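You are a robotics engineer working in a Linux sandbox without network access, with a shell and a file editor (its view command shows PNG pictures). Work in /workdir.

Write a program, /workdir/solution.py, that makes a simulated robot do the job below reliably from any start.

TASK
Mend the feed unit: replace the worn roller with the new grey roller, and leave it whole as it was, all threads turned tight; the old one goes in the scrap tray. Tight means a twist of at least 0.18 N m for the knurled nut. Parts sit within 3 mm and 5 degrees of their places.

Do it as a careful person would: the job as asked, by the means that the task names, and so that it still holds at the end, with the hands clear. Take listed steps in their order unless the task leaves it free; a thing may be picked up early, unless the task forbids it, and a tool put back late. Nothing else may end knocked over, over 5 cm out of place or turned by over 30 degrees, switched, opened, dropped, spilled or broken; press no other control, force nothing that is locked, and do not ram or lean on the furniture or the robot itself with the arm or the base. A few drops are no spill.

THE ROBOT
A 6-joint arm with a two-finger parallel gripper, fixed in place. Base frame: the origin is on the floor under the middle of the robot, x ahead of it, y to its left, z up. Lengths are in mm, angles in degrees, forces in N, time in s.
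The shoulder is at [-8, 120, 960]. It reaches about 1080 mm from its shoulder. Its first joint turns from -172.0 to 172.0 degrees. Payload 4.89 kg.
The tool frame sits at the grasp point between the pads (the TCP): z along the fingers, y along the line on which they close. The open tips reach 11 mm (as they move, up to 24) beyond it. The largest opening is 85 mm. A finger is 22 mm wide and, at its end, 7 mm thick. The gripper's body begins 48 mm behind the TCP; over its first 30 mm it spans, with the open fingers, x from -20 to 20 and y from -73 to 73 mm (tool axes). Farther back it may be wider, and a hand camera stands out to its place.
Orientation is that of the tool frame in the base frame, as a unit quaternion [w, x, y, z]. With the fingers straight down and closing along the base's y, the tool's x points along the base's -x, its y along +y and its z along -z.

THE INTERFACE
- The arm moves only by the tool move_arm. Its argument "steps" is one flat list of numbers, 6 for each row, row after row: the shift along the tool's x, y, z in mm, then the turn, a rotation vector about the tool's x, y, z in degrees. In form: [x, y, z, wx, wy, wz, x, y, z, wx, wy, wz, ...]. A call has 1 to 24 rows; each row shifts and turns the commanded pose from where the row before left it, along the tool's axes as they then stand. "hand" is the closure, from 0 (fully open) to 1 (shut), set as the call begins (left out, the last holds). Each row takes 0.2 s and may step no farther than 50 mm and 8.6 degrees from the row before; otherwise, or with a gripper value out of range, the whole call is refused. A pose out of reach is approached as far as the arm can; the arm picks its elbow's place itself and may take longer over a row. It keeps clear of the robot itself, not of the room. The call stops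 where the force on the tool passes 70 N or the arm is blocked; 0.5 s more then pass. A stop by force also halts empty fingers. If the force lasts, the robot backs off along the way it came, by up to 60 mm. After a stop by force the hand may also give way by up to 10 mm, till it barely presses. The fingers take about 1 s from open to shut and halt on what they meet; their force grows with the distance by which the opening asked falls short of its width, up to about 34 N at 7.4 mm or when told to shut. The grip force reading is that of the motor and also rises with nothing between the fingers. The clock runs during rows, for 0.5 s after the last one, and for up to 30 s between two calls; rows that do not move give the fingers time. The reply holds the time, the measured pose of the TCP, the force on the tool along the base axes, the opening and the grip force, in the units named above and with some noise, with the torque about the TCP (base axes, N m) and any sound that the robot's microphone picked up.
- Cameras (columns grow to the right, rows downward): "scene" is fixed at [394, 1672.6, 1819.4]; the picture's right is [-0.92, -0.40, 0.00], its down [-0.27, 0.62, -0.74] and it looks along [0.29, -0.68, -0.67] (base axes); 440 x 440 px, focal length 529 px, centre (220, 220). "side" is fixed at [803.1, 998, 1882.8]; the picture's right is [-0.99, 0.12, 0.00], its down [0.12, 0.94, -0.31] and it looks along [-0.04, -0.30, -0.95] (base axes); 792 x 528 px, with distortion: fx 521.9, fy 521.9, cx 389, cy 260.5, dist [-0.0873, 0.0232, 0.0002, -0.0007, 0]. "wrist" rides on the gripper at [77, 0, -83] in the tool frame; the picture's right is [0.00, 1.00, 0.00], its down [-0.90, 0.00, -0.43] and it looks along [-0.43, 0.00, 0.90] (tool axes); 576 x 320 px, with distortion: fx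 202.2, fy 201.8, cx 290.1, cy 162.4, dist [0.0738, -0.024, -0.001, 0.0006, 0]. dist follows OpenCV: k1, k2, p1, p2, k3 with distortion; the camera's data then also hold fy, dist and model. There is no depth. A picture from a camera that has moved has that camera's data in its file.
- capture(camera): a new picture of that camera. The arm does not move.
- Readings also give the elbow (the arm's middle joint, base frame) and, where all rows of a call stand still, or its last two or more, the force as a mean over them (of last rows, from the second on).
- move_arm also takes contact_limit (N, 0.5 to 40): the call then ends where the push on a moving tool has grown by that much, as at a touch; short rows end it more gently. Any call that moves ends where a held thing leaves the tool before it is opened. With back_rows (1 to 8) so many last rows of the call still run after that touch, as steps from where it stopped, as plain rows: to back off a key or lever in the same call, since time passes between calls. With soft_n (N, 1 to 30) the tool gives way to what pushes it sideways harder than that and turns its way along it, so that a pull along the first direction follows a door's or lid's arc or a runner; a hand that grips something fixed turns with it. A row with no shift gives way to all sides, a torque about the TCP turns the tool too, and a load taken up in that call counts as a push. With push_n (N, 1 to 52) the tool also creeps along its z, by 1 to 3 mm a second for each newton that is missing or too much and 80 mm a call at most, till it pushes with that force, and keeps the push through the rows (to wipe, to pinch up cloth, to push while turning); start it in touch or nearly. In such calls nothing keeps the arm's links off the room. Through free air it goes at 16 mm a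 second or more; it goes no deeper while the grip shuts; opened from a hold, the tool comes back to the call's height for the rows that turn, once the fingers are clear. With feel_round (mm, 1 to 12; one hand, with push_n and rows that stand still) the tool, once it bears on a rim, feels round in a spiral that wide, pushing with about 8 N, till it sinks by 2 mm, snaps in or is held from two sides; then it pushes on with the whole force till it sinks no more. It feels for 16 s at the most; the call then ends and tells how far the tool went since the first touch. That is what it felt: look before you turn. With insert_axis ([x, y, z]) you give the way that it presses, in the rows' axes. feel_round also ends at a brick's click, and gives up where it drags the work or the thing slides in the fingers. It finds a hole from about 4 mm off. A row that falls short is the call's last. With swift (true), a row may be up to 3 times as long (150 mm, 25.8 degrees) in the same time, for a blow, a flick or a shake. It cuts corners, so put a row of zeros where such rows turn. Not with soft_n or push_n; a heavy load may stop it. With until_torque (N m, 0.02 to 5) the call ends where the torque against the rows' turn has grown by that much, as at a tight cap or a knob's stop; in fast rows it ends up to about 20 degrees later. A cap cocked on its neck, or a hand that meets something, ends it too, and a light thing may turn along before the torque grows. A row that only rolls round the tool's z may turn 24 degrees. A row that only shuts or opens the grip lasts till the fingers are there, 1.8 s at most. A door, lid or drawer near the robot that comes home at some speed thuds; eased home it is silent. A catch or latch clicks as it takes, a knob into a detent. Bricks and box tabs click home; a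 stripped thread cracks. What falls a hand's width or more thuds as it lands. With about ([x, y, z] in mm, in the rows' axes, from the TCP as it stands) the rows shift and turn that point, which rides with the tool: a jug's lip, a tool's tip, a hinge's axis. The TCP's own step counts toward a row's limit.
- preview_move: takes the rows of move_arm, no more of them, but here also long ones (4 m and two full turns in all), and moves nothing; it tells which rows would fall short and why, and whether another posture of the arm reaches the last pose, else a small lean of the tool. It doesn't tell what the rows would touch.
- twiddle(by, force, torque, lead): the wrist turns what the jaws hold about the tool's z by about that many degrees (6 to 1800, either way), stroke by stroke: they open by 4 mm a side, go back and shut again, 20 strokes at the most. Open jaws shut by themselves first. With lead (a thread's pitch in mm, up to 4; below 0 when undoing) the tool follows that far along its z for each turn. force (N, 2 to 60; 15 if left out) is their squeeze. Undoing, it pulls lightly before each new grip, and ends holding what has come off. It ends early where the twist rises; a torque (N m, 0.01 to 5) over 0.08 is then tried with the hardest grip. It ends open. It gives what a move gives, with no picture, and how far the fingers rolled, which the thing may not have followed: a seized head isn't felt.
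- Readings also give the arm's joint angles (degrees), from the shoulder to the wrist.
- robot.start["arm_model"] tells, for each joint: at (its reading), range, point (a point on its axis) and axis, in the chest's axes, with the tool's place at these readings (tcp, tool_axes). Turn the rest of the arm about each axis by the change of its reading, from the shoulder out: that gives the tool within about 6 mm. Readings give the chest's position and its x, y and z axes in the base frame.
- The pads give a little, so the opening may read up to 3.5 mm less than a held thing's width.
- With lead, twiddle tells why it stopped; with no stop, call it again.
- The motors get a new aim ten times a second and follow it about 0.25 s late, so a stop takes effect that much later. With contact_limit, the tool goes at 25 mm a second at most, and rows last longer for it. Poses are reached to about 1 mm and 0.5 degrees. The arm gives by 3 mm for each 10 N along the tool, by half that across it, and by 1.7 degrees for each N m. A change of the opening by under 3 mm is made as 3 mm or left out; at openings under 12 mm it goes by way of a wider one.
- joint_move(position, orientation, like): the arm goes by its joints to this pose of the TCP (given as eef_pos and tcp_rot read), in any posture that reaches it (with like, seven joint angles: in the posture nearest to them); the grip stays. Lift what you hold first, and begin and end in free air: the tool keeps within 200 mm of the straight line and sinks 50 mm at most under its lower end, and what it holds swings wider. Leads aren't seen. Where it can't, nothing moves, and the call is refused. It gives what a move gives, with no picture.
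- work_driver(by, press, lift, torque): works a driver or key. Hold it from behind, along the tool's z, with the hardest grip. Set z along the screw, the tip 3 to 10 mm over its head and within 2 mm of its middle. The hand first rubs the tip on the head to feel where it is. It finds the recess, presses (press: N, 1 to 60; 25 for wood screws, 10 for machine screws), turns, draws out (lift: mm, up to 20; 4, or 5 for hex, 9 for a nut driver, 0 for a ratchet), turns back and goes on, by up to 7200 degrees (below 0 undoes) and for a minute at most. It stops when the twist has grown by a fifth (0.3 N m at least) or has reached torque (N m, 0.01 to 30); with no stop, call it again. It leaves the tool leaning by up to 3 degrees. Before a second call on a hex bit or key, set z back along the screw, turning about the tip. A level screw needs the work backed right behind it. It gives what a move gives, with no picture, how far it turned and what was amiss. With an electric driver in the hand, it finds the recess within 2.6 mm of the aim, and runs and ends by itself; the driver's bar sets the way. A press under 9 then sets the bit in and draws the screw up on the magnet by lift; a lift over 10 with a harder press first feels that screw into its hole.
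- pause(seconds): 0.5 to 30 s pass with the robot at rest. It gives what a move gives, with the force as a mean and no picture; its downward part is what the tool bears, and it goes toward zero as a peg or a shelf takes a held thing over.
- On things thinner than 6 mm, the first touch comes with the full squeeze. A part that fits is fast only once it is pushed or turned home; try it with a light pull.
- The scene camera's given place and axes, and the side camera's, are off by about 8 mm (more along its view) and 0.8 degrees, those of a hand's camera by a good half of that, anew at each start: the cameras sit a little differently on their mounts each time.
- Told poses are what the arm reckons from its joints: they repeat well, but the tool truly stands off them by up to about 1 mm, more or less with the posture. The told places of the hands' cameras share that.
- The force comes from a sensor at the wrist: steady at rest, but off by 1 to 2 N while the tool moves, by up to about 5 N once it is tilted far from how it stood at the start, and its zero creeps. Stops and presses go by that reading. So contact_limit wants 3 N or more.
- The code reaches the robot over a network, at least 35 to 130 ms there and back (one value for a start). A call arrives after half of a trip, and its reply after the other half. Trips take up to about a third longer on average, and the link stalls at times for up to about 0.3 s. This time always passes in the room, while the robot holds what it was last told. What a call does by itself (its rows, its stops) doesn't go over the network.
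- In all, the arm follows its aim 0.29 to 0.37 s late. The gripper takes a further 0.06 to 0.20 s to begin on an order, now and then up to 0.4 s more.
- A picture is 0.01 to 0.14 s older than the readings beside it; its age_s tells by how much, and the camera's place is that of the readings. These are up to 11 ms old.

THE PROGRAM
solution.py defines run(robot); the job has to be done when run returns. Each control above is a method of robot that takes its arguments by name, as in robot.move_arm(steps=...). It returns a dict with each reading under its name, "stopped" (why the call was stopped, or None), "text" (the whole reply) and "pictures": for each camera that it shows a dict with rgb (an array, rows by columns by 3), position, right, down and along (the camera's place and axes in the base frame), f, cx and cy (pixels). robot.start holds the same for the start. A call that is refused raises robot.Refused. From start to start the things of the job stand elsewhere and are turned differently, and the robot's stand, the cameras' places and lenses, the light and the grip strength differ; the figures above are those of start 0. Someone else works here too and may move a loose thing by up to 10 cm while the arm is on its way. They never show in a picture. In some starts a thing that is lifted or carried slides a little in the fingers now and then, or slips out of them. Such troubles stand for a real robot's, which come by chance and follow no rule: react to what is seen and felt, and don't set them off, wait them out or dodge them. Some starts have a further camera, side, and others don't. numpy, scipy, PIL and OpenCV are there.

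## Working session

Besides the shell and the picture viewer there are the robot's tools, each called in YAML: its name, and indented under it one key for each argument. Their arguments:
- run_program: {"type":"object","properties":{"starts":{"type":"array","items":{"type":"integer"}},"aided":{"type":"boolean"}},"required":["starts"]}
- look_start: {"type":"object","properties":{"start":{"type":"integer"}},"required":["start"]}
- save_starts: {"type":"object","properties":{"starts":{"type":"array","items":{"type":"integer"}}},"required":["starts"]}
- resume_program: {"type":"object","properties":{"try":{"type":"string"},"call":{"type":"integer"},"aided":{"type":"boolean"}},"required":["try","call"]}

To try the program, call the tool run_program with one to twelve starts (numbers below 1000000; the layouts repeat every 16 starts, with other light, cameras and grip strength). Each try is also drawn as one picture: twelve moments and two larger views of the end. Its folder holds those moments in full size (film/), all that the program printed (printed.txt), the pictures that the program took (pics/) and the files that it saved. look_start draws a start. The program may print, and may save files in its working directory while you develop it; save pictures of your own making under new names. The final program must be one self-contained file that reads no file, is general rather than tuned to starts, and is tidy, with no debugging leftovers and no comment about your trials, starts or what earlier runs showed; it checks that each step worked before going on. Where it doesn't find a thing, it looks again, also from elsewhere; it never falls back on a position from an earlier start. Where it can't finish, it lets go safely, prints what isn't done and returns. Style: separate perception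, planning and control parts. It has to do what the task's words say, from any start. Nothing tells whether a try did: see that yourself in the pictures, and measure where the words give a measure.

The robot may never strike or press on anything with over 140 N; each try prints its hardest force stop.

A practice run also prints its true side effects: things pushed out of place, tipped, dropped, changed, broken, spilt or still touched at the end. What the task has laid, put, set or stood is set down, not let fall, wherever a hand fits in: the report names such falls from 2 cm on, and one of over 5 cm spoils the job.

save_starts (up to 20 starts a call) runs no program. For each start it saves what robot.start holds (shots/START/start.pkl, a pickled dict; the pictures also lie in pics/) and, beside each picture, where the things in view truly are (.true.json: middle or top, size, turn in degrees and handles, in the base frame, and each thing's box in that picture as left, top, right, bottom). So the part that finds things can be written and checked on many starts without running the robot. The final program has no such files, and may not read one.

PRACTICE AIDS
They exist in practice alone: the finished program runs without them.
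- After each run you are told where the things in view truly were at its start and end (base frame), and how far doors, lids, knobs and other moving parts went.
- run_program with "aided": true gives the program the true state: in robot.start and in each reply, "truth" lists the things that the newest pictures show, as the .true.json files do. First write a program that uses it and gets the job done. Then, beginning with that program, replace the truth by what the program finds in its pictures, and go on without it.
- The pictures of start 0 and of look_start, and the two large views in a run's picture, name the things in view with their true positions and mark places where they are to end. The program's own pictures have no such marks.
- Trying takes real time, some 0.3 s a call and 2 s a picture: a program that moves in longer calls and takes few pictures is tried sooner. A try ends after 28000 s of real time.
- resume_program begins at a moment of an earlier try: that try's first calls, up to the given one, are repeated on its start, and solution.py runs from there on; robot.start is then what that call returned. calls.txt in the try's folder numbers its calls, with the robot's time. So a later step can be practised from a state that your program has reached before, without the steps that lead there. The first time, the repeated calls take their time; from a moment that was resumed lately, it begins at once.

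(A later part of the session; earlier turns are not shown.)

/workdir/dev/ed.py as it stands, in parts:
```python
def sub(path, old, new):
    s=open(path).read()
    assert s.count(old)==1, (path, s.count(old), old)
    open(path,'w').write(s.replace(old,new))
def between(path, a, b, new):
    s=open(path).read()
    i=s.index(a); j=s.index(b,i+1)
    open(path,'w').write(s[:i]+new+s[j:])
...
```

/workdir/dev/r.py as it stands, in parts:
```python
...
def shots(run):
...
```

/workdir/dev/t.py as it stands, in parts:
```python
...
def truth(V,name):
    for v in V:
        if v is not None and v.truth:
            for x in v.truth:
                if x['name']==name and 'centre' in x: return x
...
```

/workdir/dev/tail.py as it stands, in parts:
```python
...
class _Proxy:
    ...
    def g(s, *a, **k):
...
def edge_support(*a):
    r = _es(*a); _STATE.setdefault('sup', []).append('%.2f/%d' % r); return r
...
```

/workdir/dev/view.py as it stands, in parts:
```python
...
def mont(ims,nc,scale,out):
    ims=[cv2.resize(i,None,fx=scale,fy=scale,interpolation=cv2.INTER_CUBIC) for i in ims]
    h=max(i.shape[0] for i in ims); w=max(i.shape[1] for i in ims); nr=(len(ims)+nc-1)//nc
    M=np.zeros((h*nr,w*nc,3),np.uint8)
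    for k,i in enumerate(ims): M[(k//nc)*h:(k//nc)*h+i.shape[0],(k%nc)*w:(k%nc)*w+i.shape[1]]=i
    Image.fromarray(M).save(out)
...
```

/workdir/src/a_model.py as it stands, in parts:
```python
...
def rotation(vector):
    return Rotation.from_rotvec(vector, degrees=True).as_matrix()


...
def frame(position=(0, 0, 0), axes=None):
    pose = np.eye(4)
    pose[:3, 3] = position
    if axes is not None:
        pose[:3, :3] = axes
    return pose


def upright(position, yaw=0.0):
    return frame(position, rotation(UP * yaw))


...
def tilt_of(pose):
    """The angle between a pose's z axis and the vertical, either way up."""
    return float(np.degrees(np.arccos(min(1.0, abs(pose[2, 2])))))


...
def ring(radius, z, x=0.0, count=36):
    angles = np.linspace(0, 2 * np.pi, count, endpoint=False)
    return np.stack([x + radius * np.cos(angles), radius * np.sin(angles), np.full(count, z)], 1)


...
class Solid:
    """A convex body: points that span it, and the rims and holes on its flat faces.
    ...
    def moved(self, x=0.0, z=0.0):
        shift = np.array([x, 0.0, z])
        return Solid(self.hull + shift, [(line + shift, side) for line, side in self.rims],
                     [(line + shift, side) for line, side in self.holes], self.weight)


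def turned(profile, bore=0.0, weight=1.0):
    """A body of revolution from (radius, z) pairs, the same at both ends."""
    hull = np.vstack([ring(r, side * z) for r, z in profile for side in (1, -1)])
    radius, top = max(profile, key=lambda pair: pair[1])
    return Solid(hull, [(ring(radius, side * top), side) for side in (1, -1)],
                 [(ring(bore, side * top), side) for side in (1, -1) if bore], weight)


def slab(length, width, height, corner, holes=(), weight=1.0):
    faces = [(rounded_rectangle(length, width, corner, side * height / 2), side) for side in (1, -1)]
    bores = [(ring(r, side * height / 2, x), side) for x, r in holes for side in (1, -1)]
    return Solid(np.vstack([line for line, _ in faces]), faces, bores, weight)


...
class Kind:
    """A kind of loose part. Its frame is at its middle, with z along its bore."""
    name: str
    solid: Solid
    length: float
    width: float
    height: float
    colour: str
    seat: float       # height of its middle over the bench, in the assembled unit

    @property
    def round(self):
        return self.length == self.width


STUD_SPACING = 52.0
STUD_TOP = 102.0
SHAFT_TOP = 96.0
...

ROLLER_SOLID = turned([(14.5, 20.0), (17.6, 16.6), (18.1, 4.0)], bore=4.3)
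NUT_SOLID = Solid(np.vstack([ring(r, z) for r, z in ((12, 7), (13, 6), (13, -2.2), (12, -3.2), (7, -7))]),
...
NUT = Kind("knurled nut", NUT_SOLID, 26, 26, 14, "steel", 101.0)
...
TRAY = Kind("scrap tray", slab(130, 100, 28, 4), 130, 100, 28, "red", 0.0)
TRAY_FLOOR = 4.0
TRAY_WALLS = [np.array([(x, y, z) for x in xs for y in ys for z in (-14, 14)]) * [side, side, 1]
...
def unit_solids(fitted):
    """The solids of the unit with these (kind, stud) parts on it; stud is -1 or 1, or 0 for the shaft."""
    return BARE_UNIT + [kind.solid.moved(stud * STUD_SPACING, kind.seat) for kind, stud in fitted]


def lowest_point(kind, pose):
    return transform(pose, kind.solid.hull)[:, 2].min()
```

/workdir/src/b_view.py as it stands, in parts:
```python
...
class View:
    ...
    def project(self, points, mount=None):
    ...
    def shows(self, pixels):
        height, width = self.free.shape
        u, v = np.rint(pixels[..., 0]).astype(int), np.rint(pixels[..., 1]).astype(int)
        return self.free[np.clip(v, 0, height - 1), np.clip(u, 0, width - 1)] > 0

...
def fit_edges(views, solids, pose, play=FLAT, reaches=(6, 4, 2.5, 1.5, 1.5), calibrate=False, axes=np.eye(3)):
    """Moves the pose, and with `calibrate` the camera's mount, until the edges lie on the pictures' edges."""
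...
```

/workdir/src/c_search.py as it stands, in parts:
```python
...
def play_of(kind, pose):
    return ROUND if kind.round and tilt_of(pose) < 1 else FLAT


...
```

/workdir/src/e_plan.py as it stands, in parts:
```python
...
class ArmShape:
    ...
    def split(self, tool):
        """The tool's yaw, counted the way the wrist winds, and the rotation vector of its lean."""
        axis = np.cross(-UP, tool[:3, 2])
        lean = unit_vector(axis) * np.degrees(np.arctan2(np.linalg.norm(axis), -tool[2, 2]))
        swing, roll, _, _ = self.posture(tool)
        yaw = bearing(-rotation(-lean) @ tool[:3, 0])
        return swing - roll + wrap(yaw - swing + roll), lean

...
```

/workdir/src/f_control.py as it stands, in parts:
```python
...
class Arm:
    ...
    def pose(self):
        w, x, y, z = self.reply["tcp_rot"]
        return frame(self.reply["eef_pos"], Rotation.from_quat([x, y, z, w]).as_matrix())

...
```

```bash
cd /workdir; cat dev/view.py | head -30; ls runs | tr '\n' ' '; cat > dev/s1.py <<'E'
exec(open('/workdir/dev/r.py').read())
ims=[]
for run,n in (('016_start34',341),('016_start34',346),('016_start41',204),('016_start41',206)):
    D,V=shots(run); k=min(V,key=lambda m:abs(m-n)); v=V[k]; print(run,k,v.tag,[(t['name'],t.get('centre'),t.get('tilt')) for t in v.truth if 'nut' in t['name']])
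    ims.append(cv2.resize(v.rgb,None,fx=1.5,fy=1.5,interpolation=cv2.INTER_CUBIC))
Image.fromarray(np.vstack([np.hstack(ims[:2]),np.hstack(ims[2:])])).save('dev/v.png')
print(v.truth[0])
E
python dev/s1.py
```

```text
import pickle,sys,numpy as np,cv2
from PIL import Image
def mont(ims,nc,scale,out):
    ims=[cv2.resize(i,None,fx=scale,fy=scale,interpolation=cv2.INTER_CUBIC) for i in ims]
    h=max(i.shape[0] for i in ims); w=max(i.shape[1] for i in ims); nr=(len(ims)+nc-1)//nc
    M=np.zeros((h*nr,w*nc,3),np.uint8)
    for k,i in enumerate(ims): M[(k//nc)*h:(k//nc)*h+i.shape[0],(k%nc)*w:(k%nc)*w+i.shape[1]]=i
    Image.fromarray(M).save(out)
if __name__=='__main__':
    S=pickle.load(open(sys.argv[1],'rb')); idx=eval(sys.argv[2]); nc=int(sys.argv[3]); sc=float(sys.argv[4])
    crop=eval(sys.argv[5]) if len(sys.argv)>5 else None
    ims=[]
    for i in idx:
        im=S[i]['pic']['rgb']
        if crop: im=im[crop[1]:crop[3],crop[0]:crop[2]]
        ims.append(np.ascontiguousarray(im))
    mont(ims,nc,sc,'dev/v.png')
002_start0 003_start0 004_start0 005_start0 006_start0 007_start0 008_start0 009_start16 009_start17 009_start19 009_start20 009_start21 009_start22 010_start0 011_start1 011_start2 012_start15 012_start2 013_start16 013_start21 014_start17 015_start23 015_start24 015_start27 015_start29 015_start32 015_start36 016_start33 016_start34 016_start35 016_start41 016_start42 016_start44 016_start46 016_start47 016_start34 342 search/look_around [('knurled nut', [582.0, 725.0, 787.0], 0), ('knurled nut', [635.0, 446.0, 793.0], 90), ('chestnut leather offcut', [884.0, 672.0, 781.0], 0)]
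016_start34 346 search/look_around [('knurled nut', [582.0, 725.0, 787.0], 0), ('knurled nut', [635.0, 446.0, 793.0], 90), ('chestnut leather offcut', [884.0, 672.0, 781.0], 0)]
016_start41 204 search/look_around [('knurled nut', [576.0, 449.0, 793.0], 90), ('knurled nut', [608.0, 522.0, 787.0], 0), ('chestnut trial strip', [590.0, 697.0, 781.0], 0)]
016_start41 206 search/look_around [('knurled nut', [576.0, 449.0, 793.0], 90), ('knurled nut', [608.0, 522.0, 787.0], 0), ('chestnut trial strip', [590.0, 697.0, 781.0], 0)]
{'name': 'feed unit', 'centre': [702.0, 474.0, 831.0], 'size': [144.0, 84.0, 102.0], 'yaw': -115.0, 'tilt': 0, 'foot_top_z': [780.0, 882.0]}
```

View /workdir/dev/v.png

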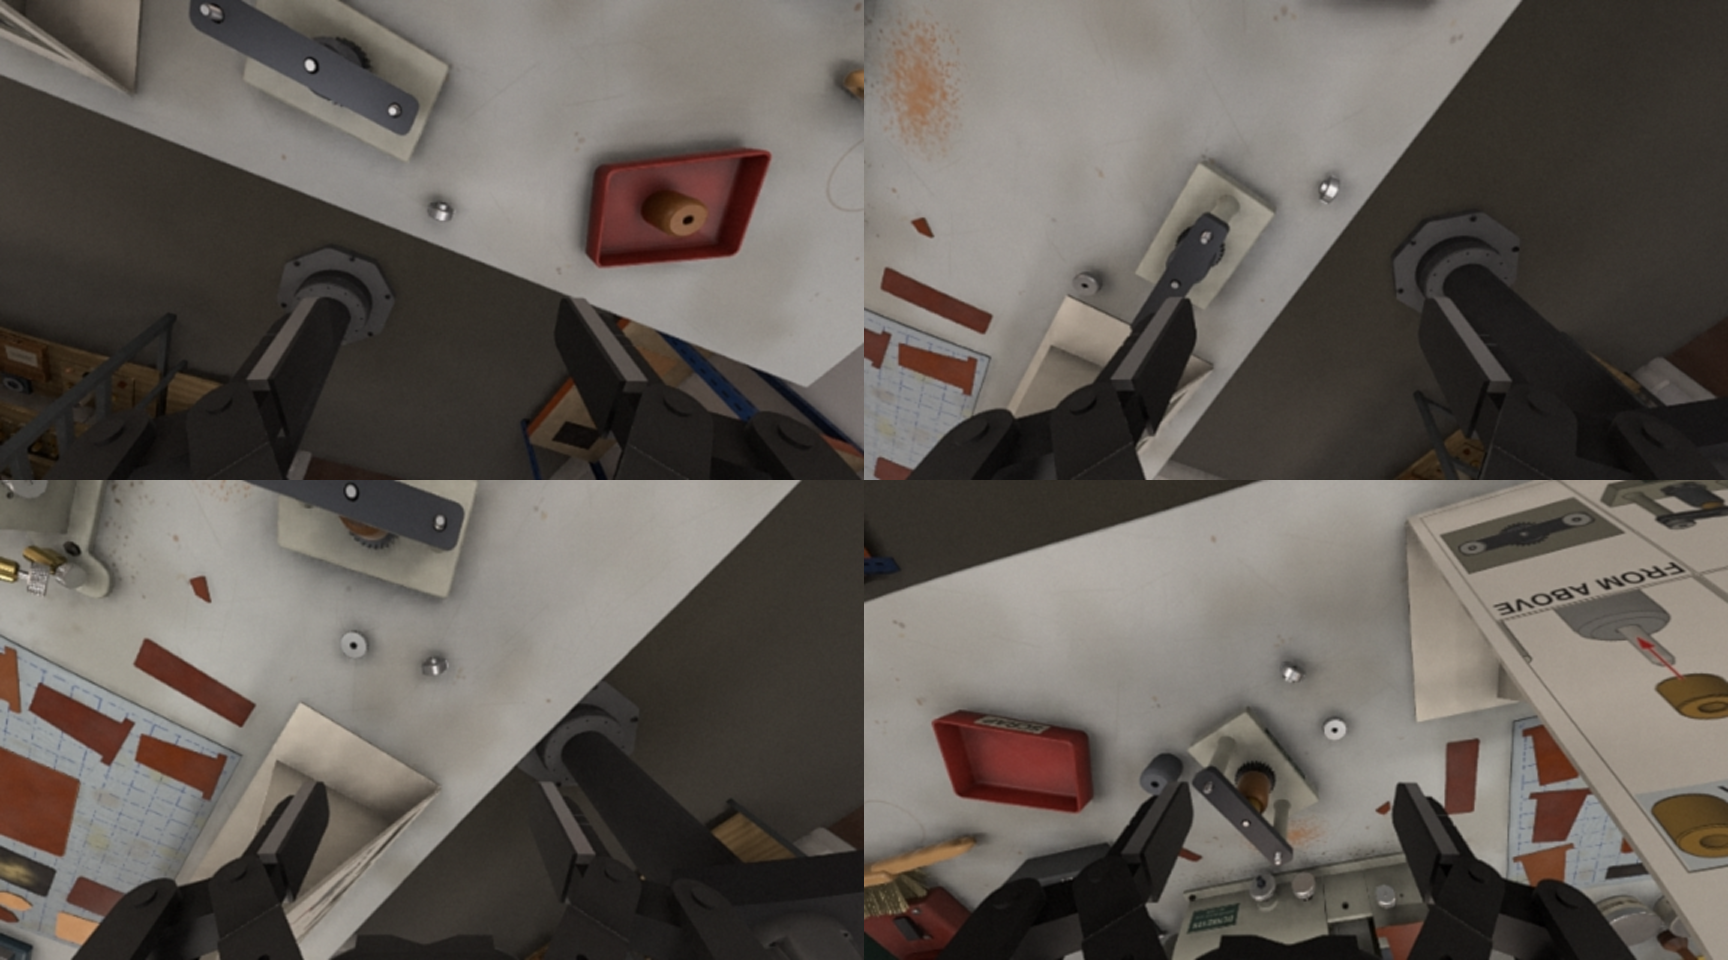

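```bash
cd /workdir; cat dev/tail.py; cat > dev/s2.py <<'E'
exec(open('/workdir/dev/r.py').read())
cases=[]
for run in sorted(glob.glob('/workdir/runs/01[3-9]_*')):
    try: D,V=shots(run)
    except Exception as e: print(run,e); continue
    L=list(V.values()); groups=[]; cur=[]
    for v in L:
        if v.tag.startswith('search') or v.tag.startswith('inspect'): cur.append(v)
        elif cur: groups.append(cur); cur=[]
    if cur: groups.append(cur)
    print(run.split('/')[-1],[(g[0].n,len(g),g[0].tag[:3]) for g in groups])
E
python dev/s2.py
```

```text
# ---------------------------------------------------------------- development logging
import pickle, time, traceback, functools
np.set_printoptions(suppress=True, precision=1, linewidth=200)
_LOG = open('log.txt', 'w'); _SHOTS = []; _STATE = {'t': 0, 'n': 0, 'truth': {}, 'depth': 0, 'tags': []}
def _log(*a):
    print('%4d %6.1f' % (_STATE['n'], _STATE['t']), ' ' * _STATE['depth'], *a, file=_LOG, flush=True)
def _p(P):
    if P is None: return 'None'
    return '[%.1f %.1f %.1f y%.1f t%.1f]' % (*P[:3, 3], yaw_of(P), tilt_of(P))
class _Proxy:
    def __init__(s, r): s.r = r; s.start = r.start; s.Refused = r.Refused; s.last = r.start
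    def move_arm(s, **k):
        r = s.last = s.r.move_arm(**k); _STATE['n'] += 1; _STATE['t'] = r['time']
        o = {a: (round(b, 2) if isinstance(b, float) else b) for a, b in k.items() if a != 'steps'}
        heard = [l for l in r['text'].split('\n') if 'heard' in l]
        w, x, y, z = r['tcp_rot']; P = frame(r['eef_pos'], Rotation.from_quat([x, y, z, w]).as_matrix())
        _log('.', len(k['steps']) // 6, o or '', r['eef_pos'], 'y%.0f t%.1f' % (bearing(-P[:3, 0]), tilt_of(P)), 'F', r['force'], 'Mz', r['moment'][2], 'o', r['opening'], (r['stopped'] or '').replace('stopped in row','S').replace('the force on the tool changed by as much as was asked','contact')[:60], *heard)
        return r
    def capture(s, camera):
        r = s.r.capture(camera=camera); _STATE['n'] += 1
        t = r.get('truth'); t = t['things'] if isinstance(t, dict) else t
        _STATE['truth'] = t or []
        pic = {k: v for k, v in r['pictures'][camera].items() if k != 'rgb'}
        j = _STATE['job']; sc = j.scene; pic['position'] = transform(j.arm.pose, j.arm.eye); pic['tied'] = True
        _SHOTS.append(dict(n=_STATE['n'], tag='/'.join(_STATE['tags']), pic=pic, truth=t, mount=j.arm.mount.copy(), unit=sc.unit, held=j.held if j.load else None,
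                           parts=[(p.fitted, p.lost, p.pose, p.undone) for p in sc.parts + [sc.tray]], load=sc.parts.index(j.load) if j.load else None,
                           reading={k: v for k, v in s.last.items() if k not in ('pictures', 'truth', 'arm_model')}))
        return r
def _err(name, P):
    c = [x for x in _STATE['truth'] if x['name'] == name and 'centre' in x]
    if not c or P is None: return ''
    x = min(c, key=lambda x: np.linalg.norm(np.array(x['centre']) - P[:3, 3]))
    return 'err %s yaw %s tilt %s' % (P[:3, 3] - x['centre'], x.get('yaw'), x.get('tilt'))
def _trace(cls, name, after=None):
    f = getattr(cls, name)
    @functools.wraps(f)
    def g(s, *a, **k):
        d = ' '.join(x.kind.name + (str(x.stud) if x.stud else '') for x in a if isinstance(x, Part))
        if not after: _log('>', name, d)
        _STATE['depth'] += 1; _STATE['tags'].append(name); t0 = time.process_time()
        try: r = f(s, *a, **k)
        except Exception as e:
            _log('!', name, repr(e)); raise
        finally: _STATE['depth'] -= 1; _STATE['tags'].pop()
        if after: _log('=', name, d, after(s, r, *a), 'cpu %.1f' % (time.process_time() - t0))
        return r
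    setattr(cls, name, g)
_es = edge_support
def edge_support(*a):
    r = _es(*a); _STATE.setdefault('sup', []).append('%.2f/%d' % r); return r
def _sup():
    L = _STATE.get('sup', []); _STATE['sup'] = []; return ' '.join(L[-8:])
for _c in (Worker, Job):
    for _n, _f in list(vars(_c).items()):
        if callable(_f) and _n not in ('__init__', 'terrain', 'look', 'next_step', 'calibrate', 'check_load', 'work', 'take_up', 'stroke', 'regrip', 'left_to_do', 'close_on', 'sight', 'sight_unit'): _trace(_c, _n)
_trace(Worker, 'calibrate', lambda s, r, *a: '%s %s %s %s' % (_p(s.scene.unit), np.round(s.arm.mount, 2).tolist(), _err('feed unit', shifted(s.scene.unit, UP * 51)), _sup()))
_trace(Scene, 'track_unit', lambda s, r, *a: '%s %s %s %s' % (r, _p(s.unit), _err('feed unit', shifted(s.unit, UP * 51)), _sup()))
_trace(Scene, 'track', lambda s, r, v, p: '%s %s %s %s' % (r, _p(p.pose), _err(p.kind.name, p.pose), _sup()))
_trace(Scene, 'is_seated', lambda s, r, v, p, *a: '%s %s %s' % (r, _err(p.kind.name, s.seat(p)), _sup()))
_trace(Scene, 'candidates', lambda s, r, v, p, *a: '%s %s' % ([('%.2f' % a, _p(b), _err(p.kind.name, b)) for a, b in r[:3]], _sup()[:0]))
_th = track_held
def track_held(view, kind, held):
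    r = _th(view, kind, held); _log('= held', kind.name, 'was', _p(held), 'now', _p(r[1]), _err(kind.name, view.tool @ r[1]), '%.2f' % r[0], _sup()[:0]); return r
_mh = measure_held
def measure_held(view, kind, held):
    r = _mh(view, kind, held); _log('= grip', kind.name, 'was', _p(held), 'now', _p(r), _err(kind.name, view.tool @ r), _sup()); return r
_init = Worker.__init__
def _init2(s, robot): _init(s, robot); _STATE['job'] = s
Worker.__init__ = _init2
_run = run
def run(robot):
    t0 = time.time()
    try: _run(_Proxy(robot))
    except Exception: print(traceback.format_exc()[-900:])
    j = _STATE['job']; m = j.scene.map
    pickle.dump(dict(shots=_SHOTS, room=j.scene.room, start={k: v for k, v in robot.start.items() if k != 'pictures'},
                     map=m and dict(xy=m.grid.xy[[0, -1], [0, -1]], c=m.from_clutter.astype(np.float32), e=m.from_edge.astype(np.float32), b=m.from_bare.astype(np.float32))), open('dev.pkl', 'wb'))
    print('sim %.0f real %.0f cpu %.0f calls %d' % (_STATE['t'], time.time() - t0, time.process_time(), _STATE['n']))
013_start16 [(361, 3, 'sea')]
013_start21 [(250, 3, 'sea'), (290, 3, 'sea')]
/workdir/runs/014_start17 [Errno 2] No such file or directory: '/workdir/runs/014_start17/dev.pkl'
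015_start23 [(361, 3, 'sea')]
015_start24 [(467, 5, 'ins')]
015_start27 [(280, 3, 'sea')]
015_start29 [(466, 5, 'ins')]
015_start32 [(549, 5, 'ins')]
015_start36 [(545, 5, 'ins')]
016_start33 [(657, 9, 'sea'), (846, 18, 'sea')]
016_start34 [(184, 3, 'sea'), (248, 3, 'sea'), (271, 3, 'sea'), (319, 3, 'sea'), (342, 24, 'sea')]
016_start35 [(188, 3, 'sea'), (257, 3, 'sea'), (269, 3, 'sea'), (343, 3, 'sea'), (455, 6, 'sea'), (561, 5, 'ins')]
016_start41 [(177, 3, 'sea'), (204, 18, 'sea')]
016_start42 [(109, 3, 'sea'), (183, 3, 'sea'), (214, 3, 'sea'), (233, 3, 'sea'), (309, 3, 'sea')]
016_start44 [(185, 3, 'sea'), (234, 18, 'sea')]
016_start46 [(110, 3, 'sea'), (207, 3, 'sea')]
016_start47 [(109, 6, 'sea'), (201, 3, 'sea'), (221, 3, 'sea'), (295, 3, 'sea'), (333, 6, 'sea'), (354, 6, 'sea'), (381, 9, 'sea'), (585, 5, 'ins')]
```

```bash
cd /workdir; cat > dev/s1.py <<'E'
exec(open('/workdir/dev/r.py').read())
ims=[]
for run,rng in (('016_start47',(330,420)),('016_start34',(340,400)),('016_start41',(200,240))):
    D,V=shots(run); L=[]
    for v in V.values():
        if not rng[0]<=v.n<=rng[1]: continue
        for t in v.truth:
            if t['name']=='knurled nut' and t.get('tilt',0)>20:
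                p=np.array(t['centre']); 
                if v.shows(v.project(p)): L.append((np.linalg.norm(v.pose()[:3,3]-p),v,p,t))
    L.sort(key=lambda x:x[0])
    for d,v,p,t in (L[:3]+L[4:10:2] if '47' in run else L[:6]):
        c=v.project(p); half=d and 202*24/d
        sc=130/half; M=np.array([[sc,0,sc*(half-c[0])],[0,sc,sc*(half-c[1])]])
        ims.append(cv2.warpAffine(v.rgb,M,(260,260),flags=cv2.INTER_CUBIC)); print(run,v.n,v.tag,int(d),t['tilt'],t['yaw'],t['size'])
mont(ims,6,1,'dev/v.png')
E
python dev/s1.py
```

```text
016_start47 372 fit/fetch/pick 128 180 102.0 [26.0, 26.0, 14.0]
016_start47 370 fit/fetch/pick 128 180 103.0 [26.0, 26.0, 14.0]
016_start47 349 fit/fetch/pick 128 180 103.0 [26.0, 26.0, 14.0]
016_start47 346 fit/fetch/pick 161 180 103.0 [26.0, 26.0, 14.0]
016_start47 343 search/look_around 256 180 103.0 [26.0, 26.0, 14.0]
016_start47 339 search/look_around 256 180 103.0 [26.0, 26.0, 14.0]
016_start34 376 search/look_around 294 90 142.0 [26.0, 26.0, 14.0]
016_start34 344 search/look_around 295 90 142.0 [26.0, 26.0, 14.0]
016_start34 368 search/look_around 296 90 142.0 [26.0, 26.0, 14.0]
016_start34 372 search/look_around 297 90 142.0 [26.0, 26.0, 14.0]
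016_start34 346 search/look_around 300 90 142.0 [26.0, 26.0, 14.0]
016_start34 342 search/look_around 305 90 142.0 [26.0, 26.0, 14.0]
016_start41 224 search/look_around 301 90 93.0 [26.0, 26.0, 14.0]
016_start41 232 search/look_around 304 90 93.0 [26.0, 26.0, 14.0]
016_start41 204 search/look_around 309 90 93.0 [26.0, 26.0, 14.0]
016_start41 208 search/look_around 311 90 93.0 [26.0, 26.0, 14.0]
016_start41 206 search/look_around 311 90 93.0 [26.0, 26.0, 14.0]
016_start41 228 search/look_around 314 90 93.0 [26.0, 26.0, 14.0]
```

View /workdir/dev/v.png

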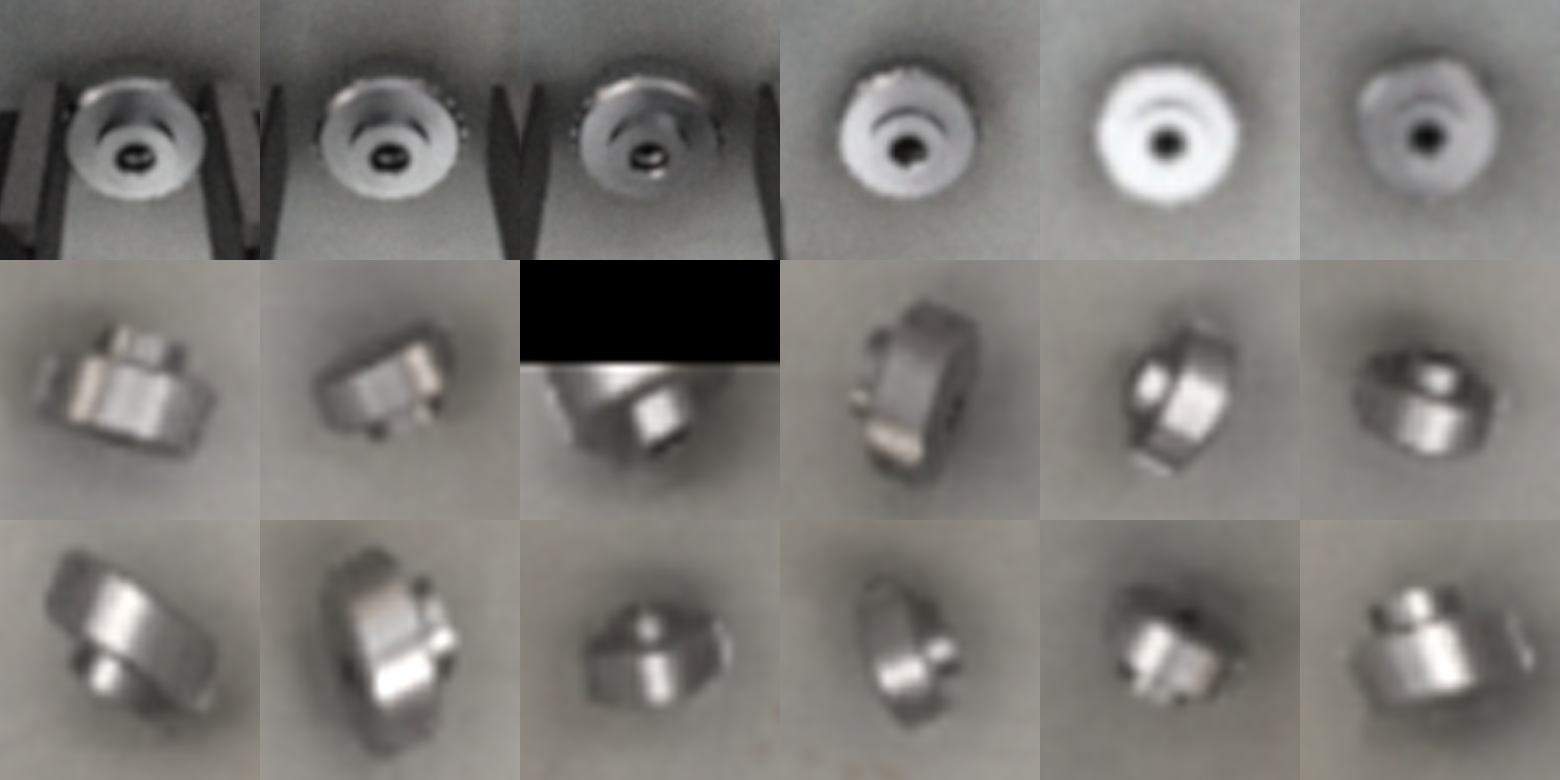

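```bash
cd /workdir; cp -r src src_bak2; cat > dev/s3.py <<'E'
exec(open('/workdir/dev/r.py').read())
sets=[]
for run,rng in (('016_start47',(330,380)),('016_start34',(340,400)),('016_start41',(200,240)),('016_start41',(200,240))):
    D,V=shots(run); L=[]
    for v in V.values():
        if not rng[0]<=v.n<=rng[1]: continue
        for t in v.truth:
            if t['name']=='knurled nut' and (t.get('tilt',0)>20 if len(sets)<3 else t.get('tilt',0)==0 and t['centre'][2]<790):
                p=np.array(t['centre']); 
                if v.shows(v.project(p)): L.append((np.linalg.norm(v.pose()[:3,3]-p),v,p,t))
    L.sort(key=lambda x:x[0]); sets.append(L)
def nut(hub,neck,ch=0.8):
    head=Solid(np.vstack([ring(r,z) for r,z in ((13-ch,7),(13,7-ch),(13,neck+ch),(13-ch,neck))]),[(ring(13-ch,7),1),(ring(13-ch,neck),-1)],[(ring(3.2,7),1)])
    h=Solid(np.vstack([ring(hub,neck),ring(hub,-7)]),[(ring(hub,-7),-1)],[(ring(3.2,-7),-1)])
    return [head,h]
def poses(x,y,fl):
    side=frame(axes=rotation([90,0,0]))
    return [upright((x,y,fl+7)),upright((x,y,fl+7))@frame(axes=rotation([180,0,0]))]+[upright((x,y,fl+13),t)@side for t in range(0,360,30)]
if __name__=='__main__':
  for hub,neck in ((7,-3),(6.5,-3),(6,-3),(7,-2),(6.5,-2),(6,-2),(6.5,-1)):
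    S=nut(hub,neck); out=[]
    for L in sets:
        p=L[0][2]; views=[v for d,v,q,t in L if np.linalg.norm(q-p)<1.5][:5]; fl=views[0].s['unit'][2,3]
        r=[]
        for P in poses(*p[:2],fl):
            P=fit_edges(views,S,P,play_of(NUT,P)); r.append((edge_support(views,S,P)[0],P))
        b=max(r[2:],key=lambda x:x[0]); opp=max([x for x in r[2:] if x[1][:3,2]@b[1][:3,2]<0],key=lambda x:x[0])
        out.append('%.2f %.2f %.2f/%.2f'%(r[0][0],r[1][0],b[0],opp[0]))
    print(hub,neck,' | '.join(out))
E
python dev/s3.py
```

```text
7 -3 0.40 0.53 0.30/0.24 | 0.18 0.20 0.45/0.32 | 0.19 0.21 0.37/0.27 | 0.64 0.53 0.25/0.25
6.5 -3 0.40 0.52 0.31/0.28 | 0.18 0.19 0.44/0.29 | 0.19 0.20 0.37/0.27 | 0.64 0.54 0.25/0.25
6 -3 0.40 0.51 0.30/0.24 | 0.18 0.18 0.44/0.28 | 0.19 0.19 0.37/0.27 | 0.64 0.55 0.26/0.25
7 -2 0.42 0.51 0.29/0.29 | 0.18 0.19 0.44/0.27 | 0.18 0.21 0.39/0.23 | 0.63 0.53 0.25/0.24
6.5 -2 0.42 0.51 0.29/0.29 | 0.18 0.19 0.44/0.25 | 0.18 0.20 0.38/0.23 | 0.63 0.54 0.25/0.23
6 -2 0.42 0.49 0.30/0.26 | 0.18 0.18 0.44/0.25 | 0.18 0.19 0.37/0.23 | 0.63 0.55 0.25/0.24
6.5 -1 0.44 0.50 0.29/0.27 | 0.16 0.19 0.38/0.24 | 0.18 0.19 0.35/0.23 | 0.64 0.53 0.25/0.22
```

```bash
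cd /workdir; cat dev/ed.py; grep -n "\.solid\b" src/*.py | wc -l; cat > dev/e1.py <<'E'
exec(open('/workdir/dev/ed.py').read())
import re,glob
for f in glob.glob('/workdir/src/*.py')+['/workdir/dev/tail.py']:
    s=open(f).read()
    s=re.sub(r'\[(kind|part\.kind)\.solid\]',r'\1.solids',s); s=s.replace('.solid.hull','.hull')
    open(f,'w').write(s)
sub(A,'''    name: str
    solid: Solid
''','''    name: str
    solids: list
''')
sub(A,'''    @property
    def round(self):
''','''    @property
    def hull(self):
        return np.vstack([solid.hull for solid in self.solids])

    @property
    def round(self):
''')
between(A,'ROLLER_SOLID = ','TRAY_FLOOR = ','''ROLLER_BODY = turned([(14.5, 20.0), (17.6, 16.6), (18.1, 4.0)], bore=4.3)
NUT_HEAD = Solid(np.vstack([ring(r, z) for r, z in ((12.1, 7), (13, 6.1), (13, -1.7), (12.1, -2.6))]),
                 [(ring(12.1, 7), 1), (ring(12.1, -2.6), -1)], [(ring(3.2, 7), 1)])
NUT_HUB = Solid(np.vstack([ring(6.8, -2.6), ring(6.8, -7)]), [(ring(6.8, -7), -1)], [(ring(3.2, -7), -1)])
NUT = Kind("knurled nut", [NUT_HEAD, NUT_HUB], 26, 26, 14, "steel", 101.0)
PLATE = Kind("bridge plate", [slab(130, 24, 9, 6, [(-STUD_SPACING, 3.8), (0, 4.2), (STUD_SPACING, 3.8)])],
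             130, 24, 9, "dark", 89.5)
BUSH = Kind("brass bush", [turned([(11.0, 6.0)], bore=4.3)], 22, 22, 12, "brass", 78.0)
WORN_ROLLER = Kind("worn roller", [ROLLER_BODY], 36, 36, 40, "brown", 52.0)
GREY_ROLLER = Kind("grey roller", [ROLLER_BODY], 36, 36, 40, "dark", 52.0)
TRAY = Kind("scrap tray", [slab(130, 100, 28, 4)], 130, 100, 28, "red", 0.0)
''')
sub(A,'''[kind.solid.moved(stud * STUD_SPACING, kind.seat) for kind, stud in fitted]''','''[solid.moved(stud * STUD_SPACING, kind.seat) for kind, stud in fitted for solid in kind.solids]''')
sub(A,'''def lowest_point(kind, pose):''','''def off_upright(kind, pose):
    """The angle by which a part would have to be tipped to stand as it does in the unit; only a nut has a top."""
    return 180 - tilt_of(pose) if kind is NUT and pose[2, 2] < 0 else tilt_of(pose)


def lowest_point(kind, pose):''')
E
python dev/e1.py; grep -n "\.solid\b" src/*.py dev/*.py | head; sed -n 150,185p src/a_model.py
```

```text
def sub(path, old, new):
    s=open(path).read()
    assert s.count(old)==1, (path, s.count(old), old)
    open(path,'w').write(s.replace(old,new))
def between(path, a, b, new):
    s=open(path).read()
    i=s.index(a); j=s.index(b,i+1)
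    open(path,'w').write(s[:i]+new+s[j:])
A,V,C,R,S,P,F,J=['/workdir/src/'+n+'.py' for n in 'a_model b_view c_search d_room d_scene e_plan f_control g_job'.split()]
19
dev/e1.py:5:    s=re.sub(r'\[(kind|part\.kind)\.solid\]',r'\1.solids',s); s=s.replace('.solid.hull','.hull')
dev/e1.py:33:sub(A,'''[kind.solid.moved(stud * STUD_SPACING, kind.seat) for kind, stud in fitted]''','''[solid.moved(stud * STUD_SPACING, kind.seat) for kind, stud in fitted for solid in kind.solids]''')
dev/h1.py:7:        ims.append(overlay(v,[([kind.solid],v.tool@v.s['held'])],sc=4,half=50))
dev/h2.py:15:        pose=fit_edges([v],[NUT.solid],upright(p),ROUND)
dev/h2.py:16:        ims.append(overlay(v,[([NUT.solid],pose)],sc=6,half=25))
dev/h4.py:15:for name,sol in [('old',NUT.solid)]+[(l,nut(l)) for l in (-5,-4,-3.5,-3,-2.5,-2)]:
dev/t1.py:2:FULL=BARE_UNIT+[WORN_ROLLER.solid.moved(z=52),BUSH.solid.moved(z=78),PLATE.solid.moved(z=89.5),NUT.solid.moved(-52,101),NUT.solid.moved(52,101)]
dev/t2.py:2:FULL=BARE_UNIT+[WORN_ROLLER.solid.moved(z=52),BUSH.solid.moved(z=78),PLATE.solid.moved(z=89.5),NUT.solid.moved(-52,101),NUT.solid.moved(52,101)]
dev/t3.py:2:FULL=BARE_UNIT+[WORN_ROLLER.solid.moved(z=52),BUSH.solid.moved(z=78),PLATE.solid.moved(z=89.5),NUT.solid.moved(-52,101),NUT.solid.moved(52,101)]
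    @property
    def hull(self):
        return np.vstack([solid.hull for solid in self.solids])

    @property
    def round(self):
        return self.length == self.width


STUD_SPACING = 52.0
STUD_TOP = 102.0
SHAFT_TOP = 96.0
BASE_TOP = 22.0
THREAD_PITCH = 1.0
THREAD_LENGTH = 6.0

ROLLER_BODY = turned([(14.5, 20.0), (17.6, 16.6), (18.1, 4.0)], bore=4.3)
NUT_HEAD = Solid(np.vstack([ring(r, z) for r, z in ((12.1, 7), (13, 6.1), (13, -1.7), (12.1, -2.6))]),
                 [(ring(12.1, 7), 1), (ring(12.1, -2.6), -1)], [(ring(3.2, 7), 1)])
NUT_HUB = Solid(np.vstack([ring(6.8, -2.6), ring(6.8, -7)]), [(ring(6.8, -7), -1)], [(ring(3.2, -7), -1)])
NUT = Kind("knurled nut", [NUT_HEAD, NUT_HUB], 26, 26, 14, "steel", 101.0)
PLATE = Kind("bridge plate", [slab(130, 24, 9, 6, [(-STUD_SPACING, 3.8), (0, 4.2), (STUD_SPACING, 3.8)])],
             130, 24, 9, "dark", 89.5)
BUSH = Kind("brass bush", [turned([(11.0, 6.0)], bore=4.3)], 22, 22, 12, "brass", 78.0)
WORN_ROLLER = Kind("worn roller", [ROLLER_BODY], 36, 36, 40, "brown", 52.0)
GREY_ROLLER = Kind("grey roller", [ROLLER_BODY], 36, 36, 40, "dark", 52.0)
TRAY = Kind("scrap tray", [slab(130, 100, 28, 4)], 130, 100, 28, "red", 0.0)
TRAY_FLOOR = 4.0
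TRAY_WALLS = [np.array([(x, y, z) for x in xs for y in ys for z in (-14, 14)]) * [side, side, 1]
              for xs, ys in (((62, 65), (-50, 50)), ((-65, 65), (47, 50))) for side in (1, -1)]

# The unit's frame lies on the bench under the shaft, with x toward a stud.
BARE_UNIT = [slab(143, 83, BASE_TOP, 1).moved(z=BASE_TOP / 2),
             turned([(22.0, 5.0)], weight=0.3).moved(z=27.0),
             turned([(4.0, 31.0)], weight=0.5).moved(z=SHAFT_TOP - 33.0)]
for stud in (-STUD_SPACING, STUD_SPACING):
```

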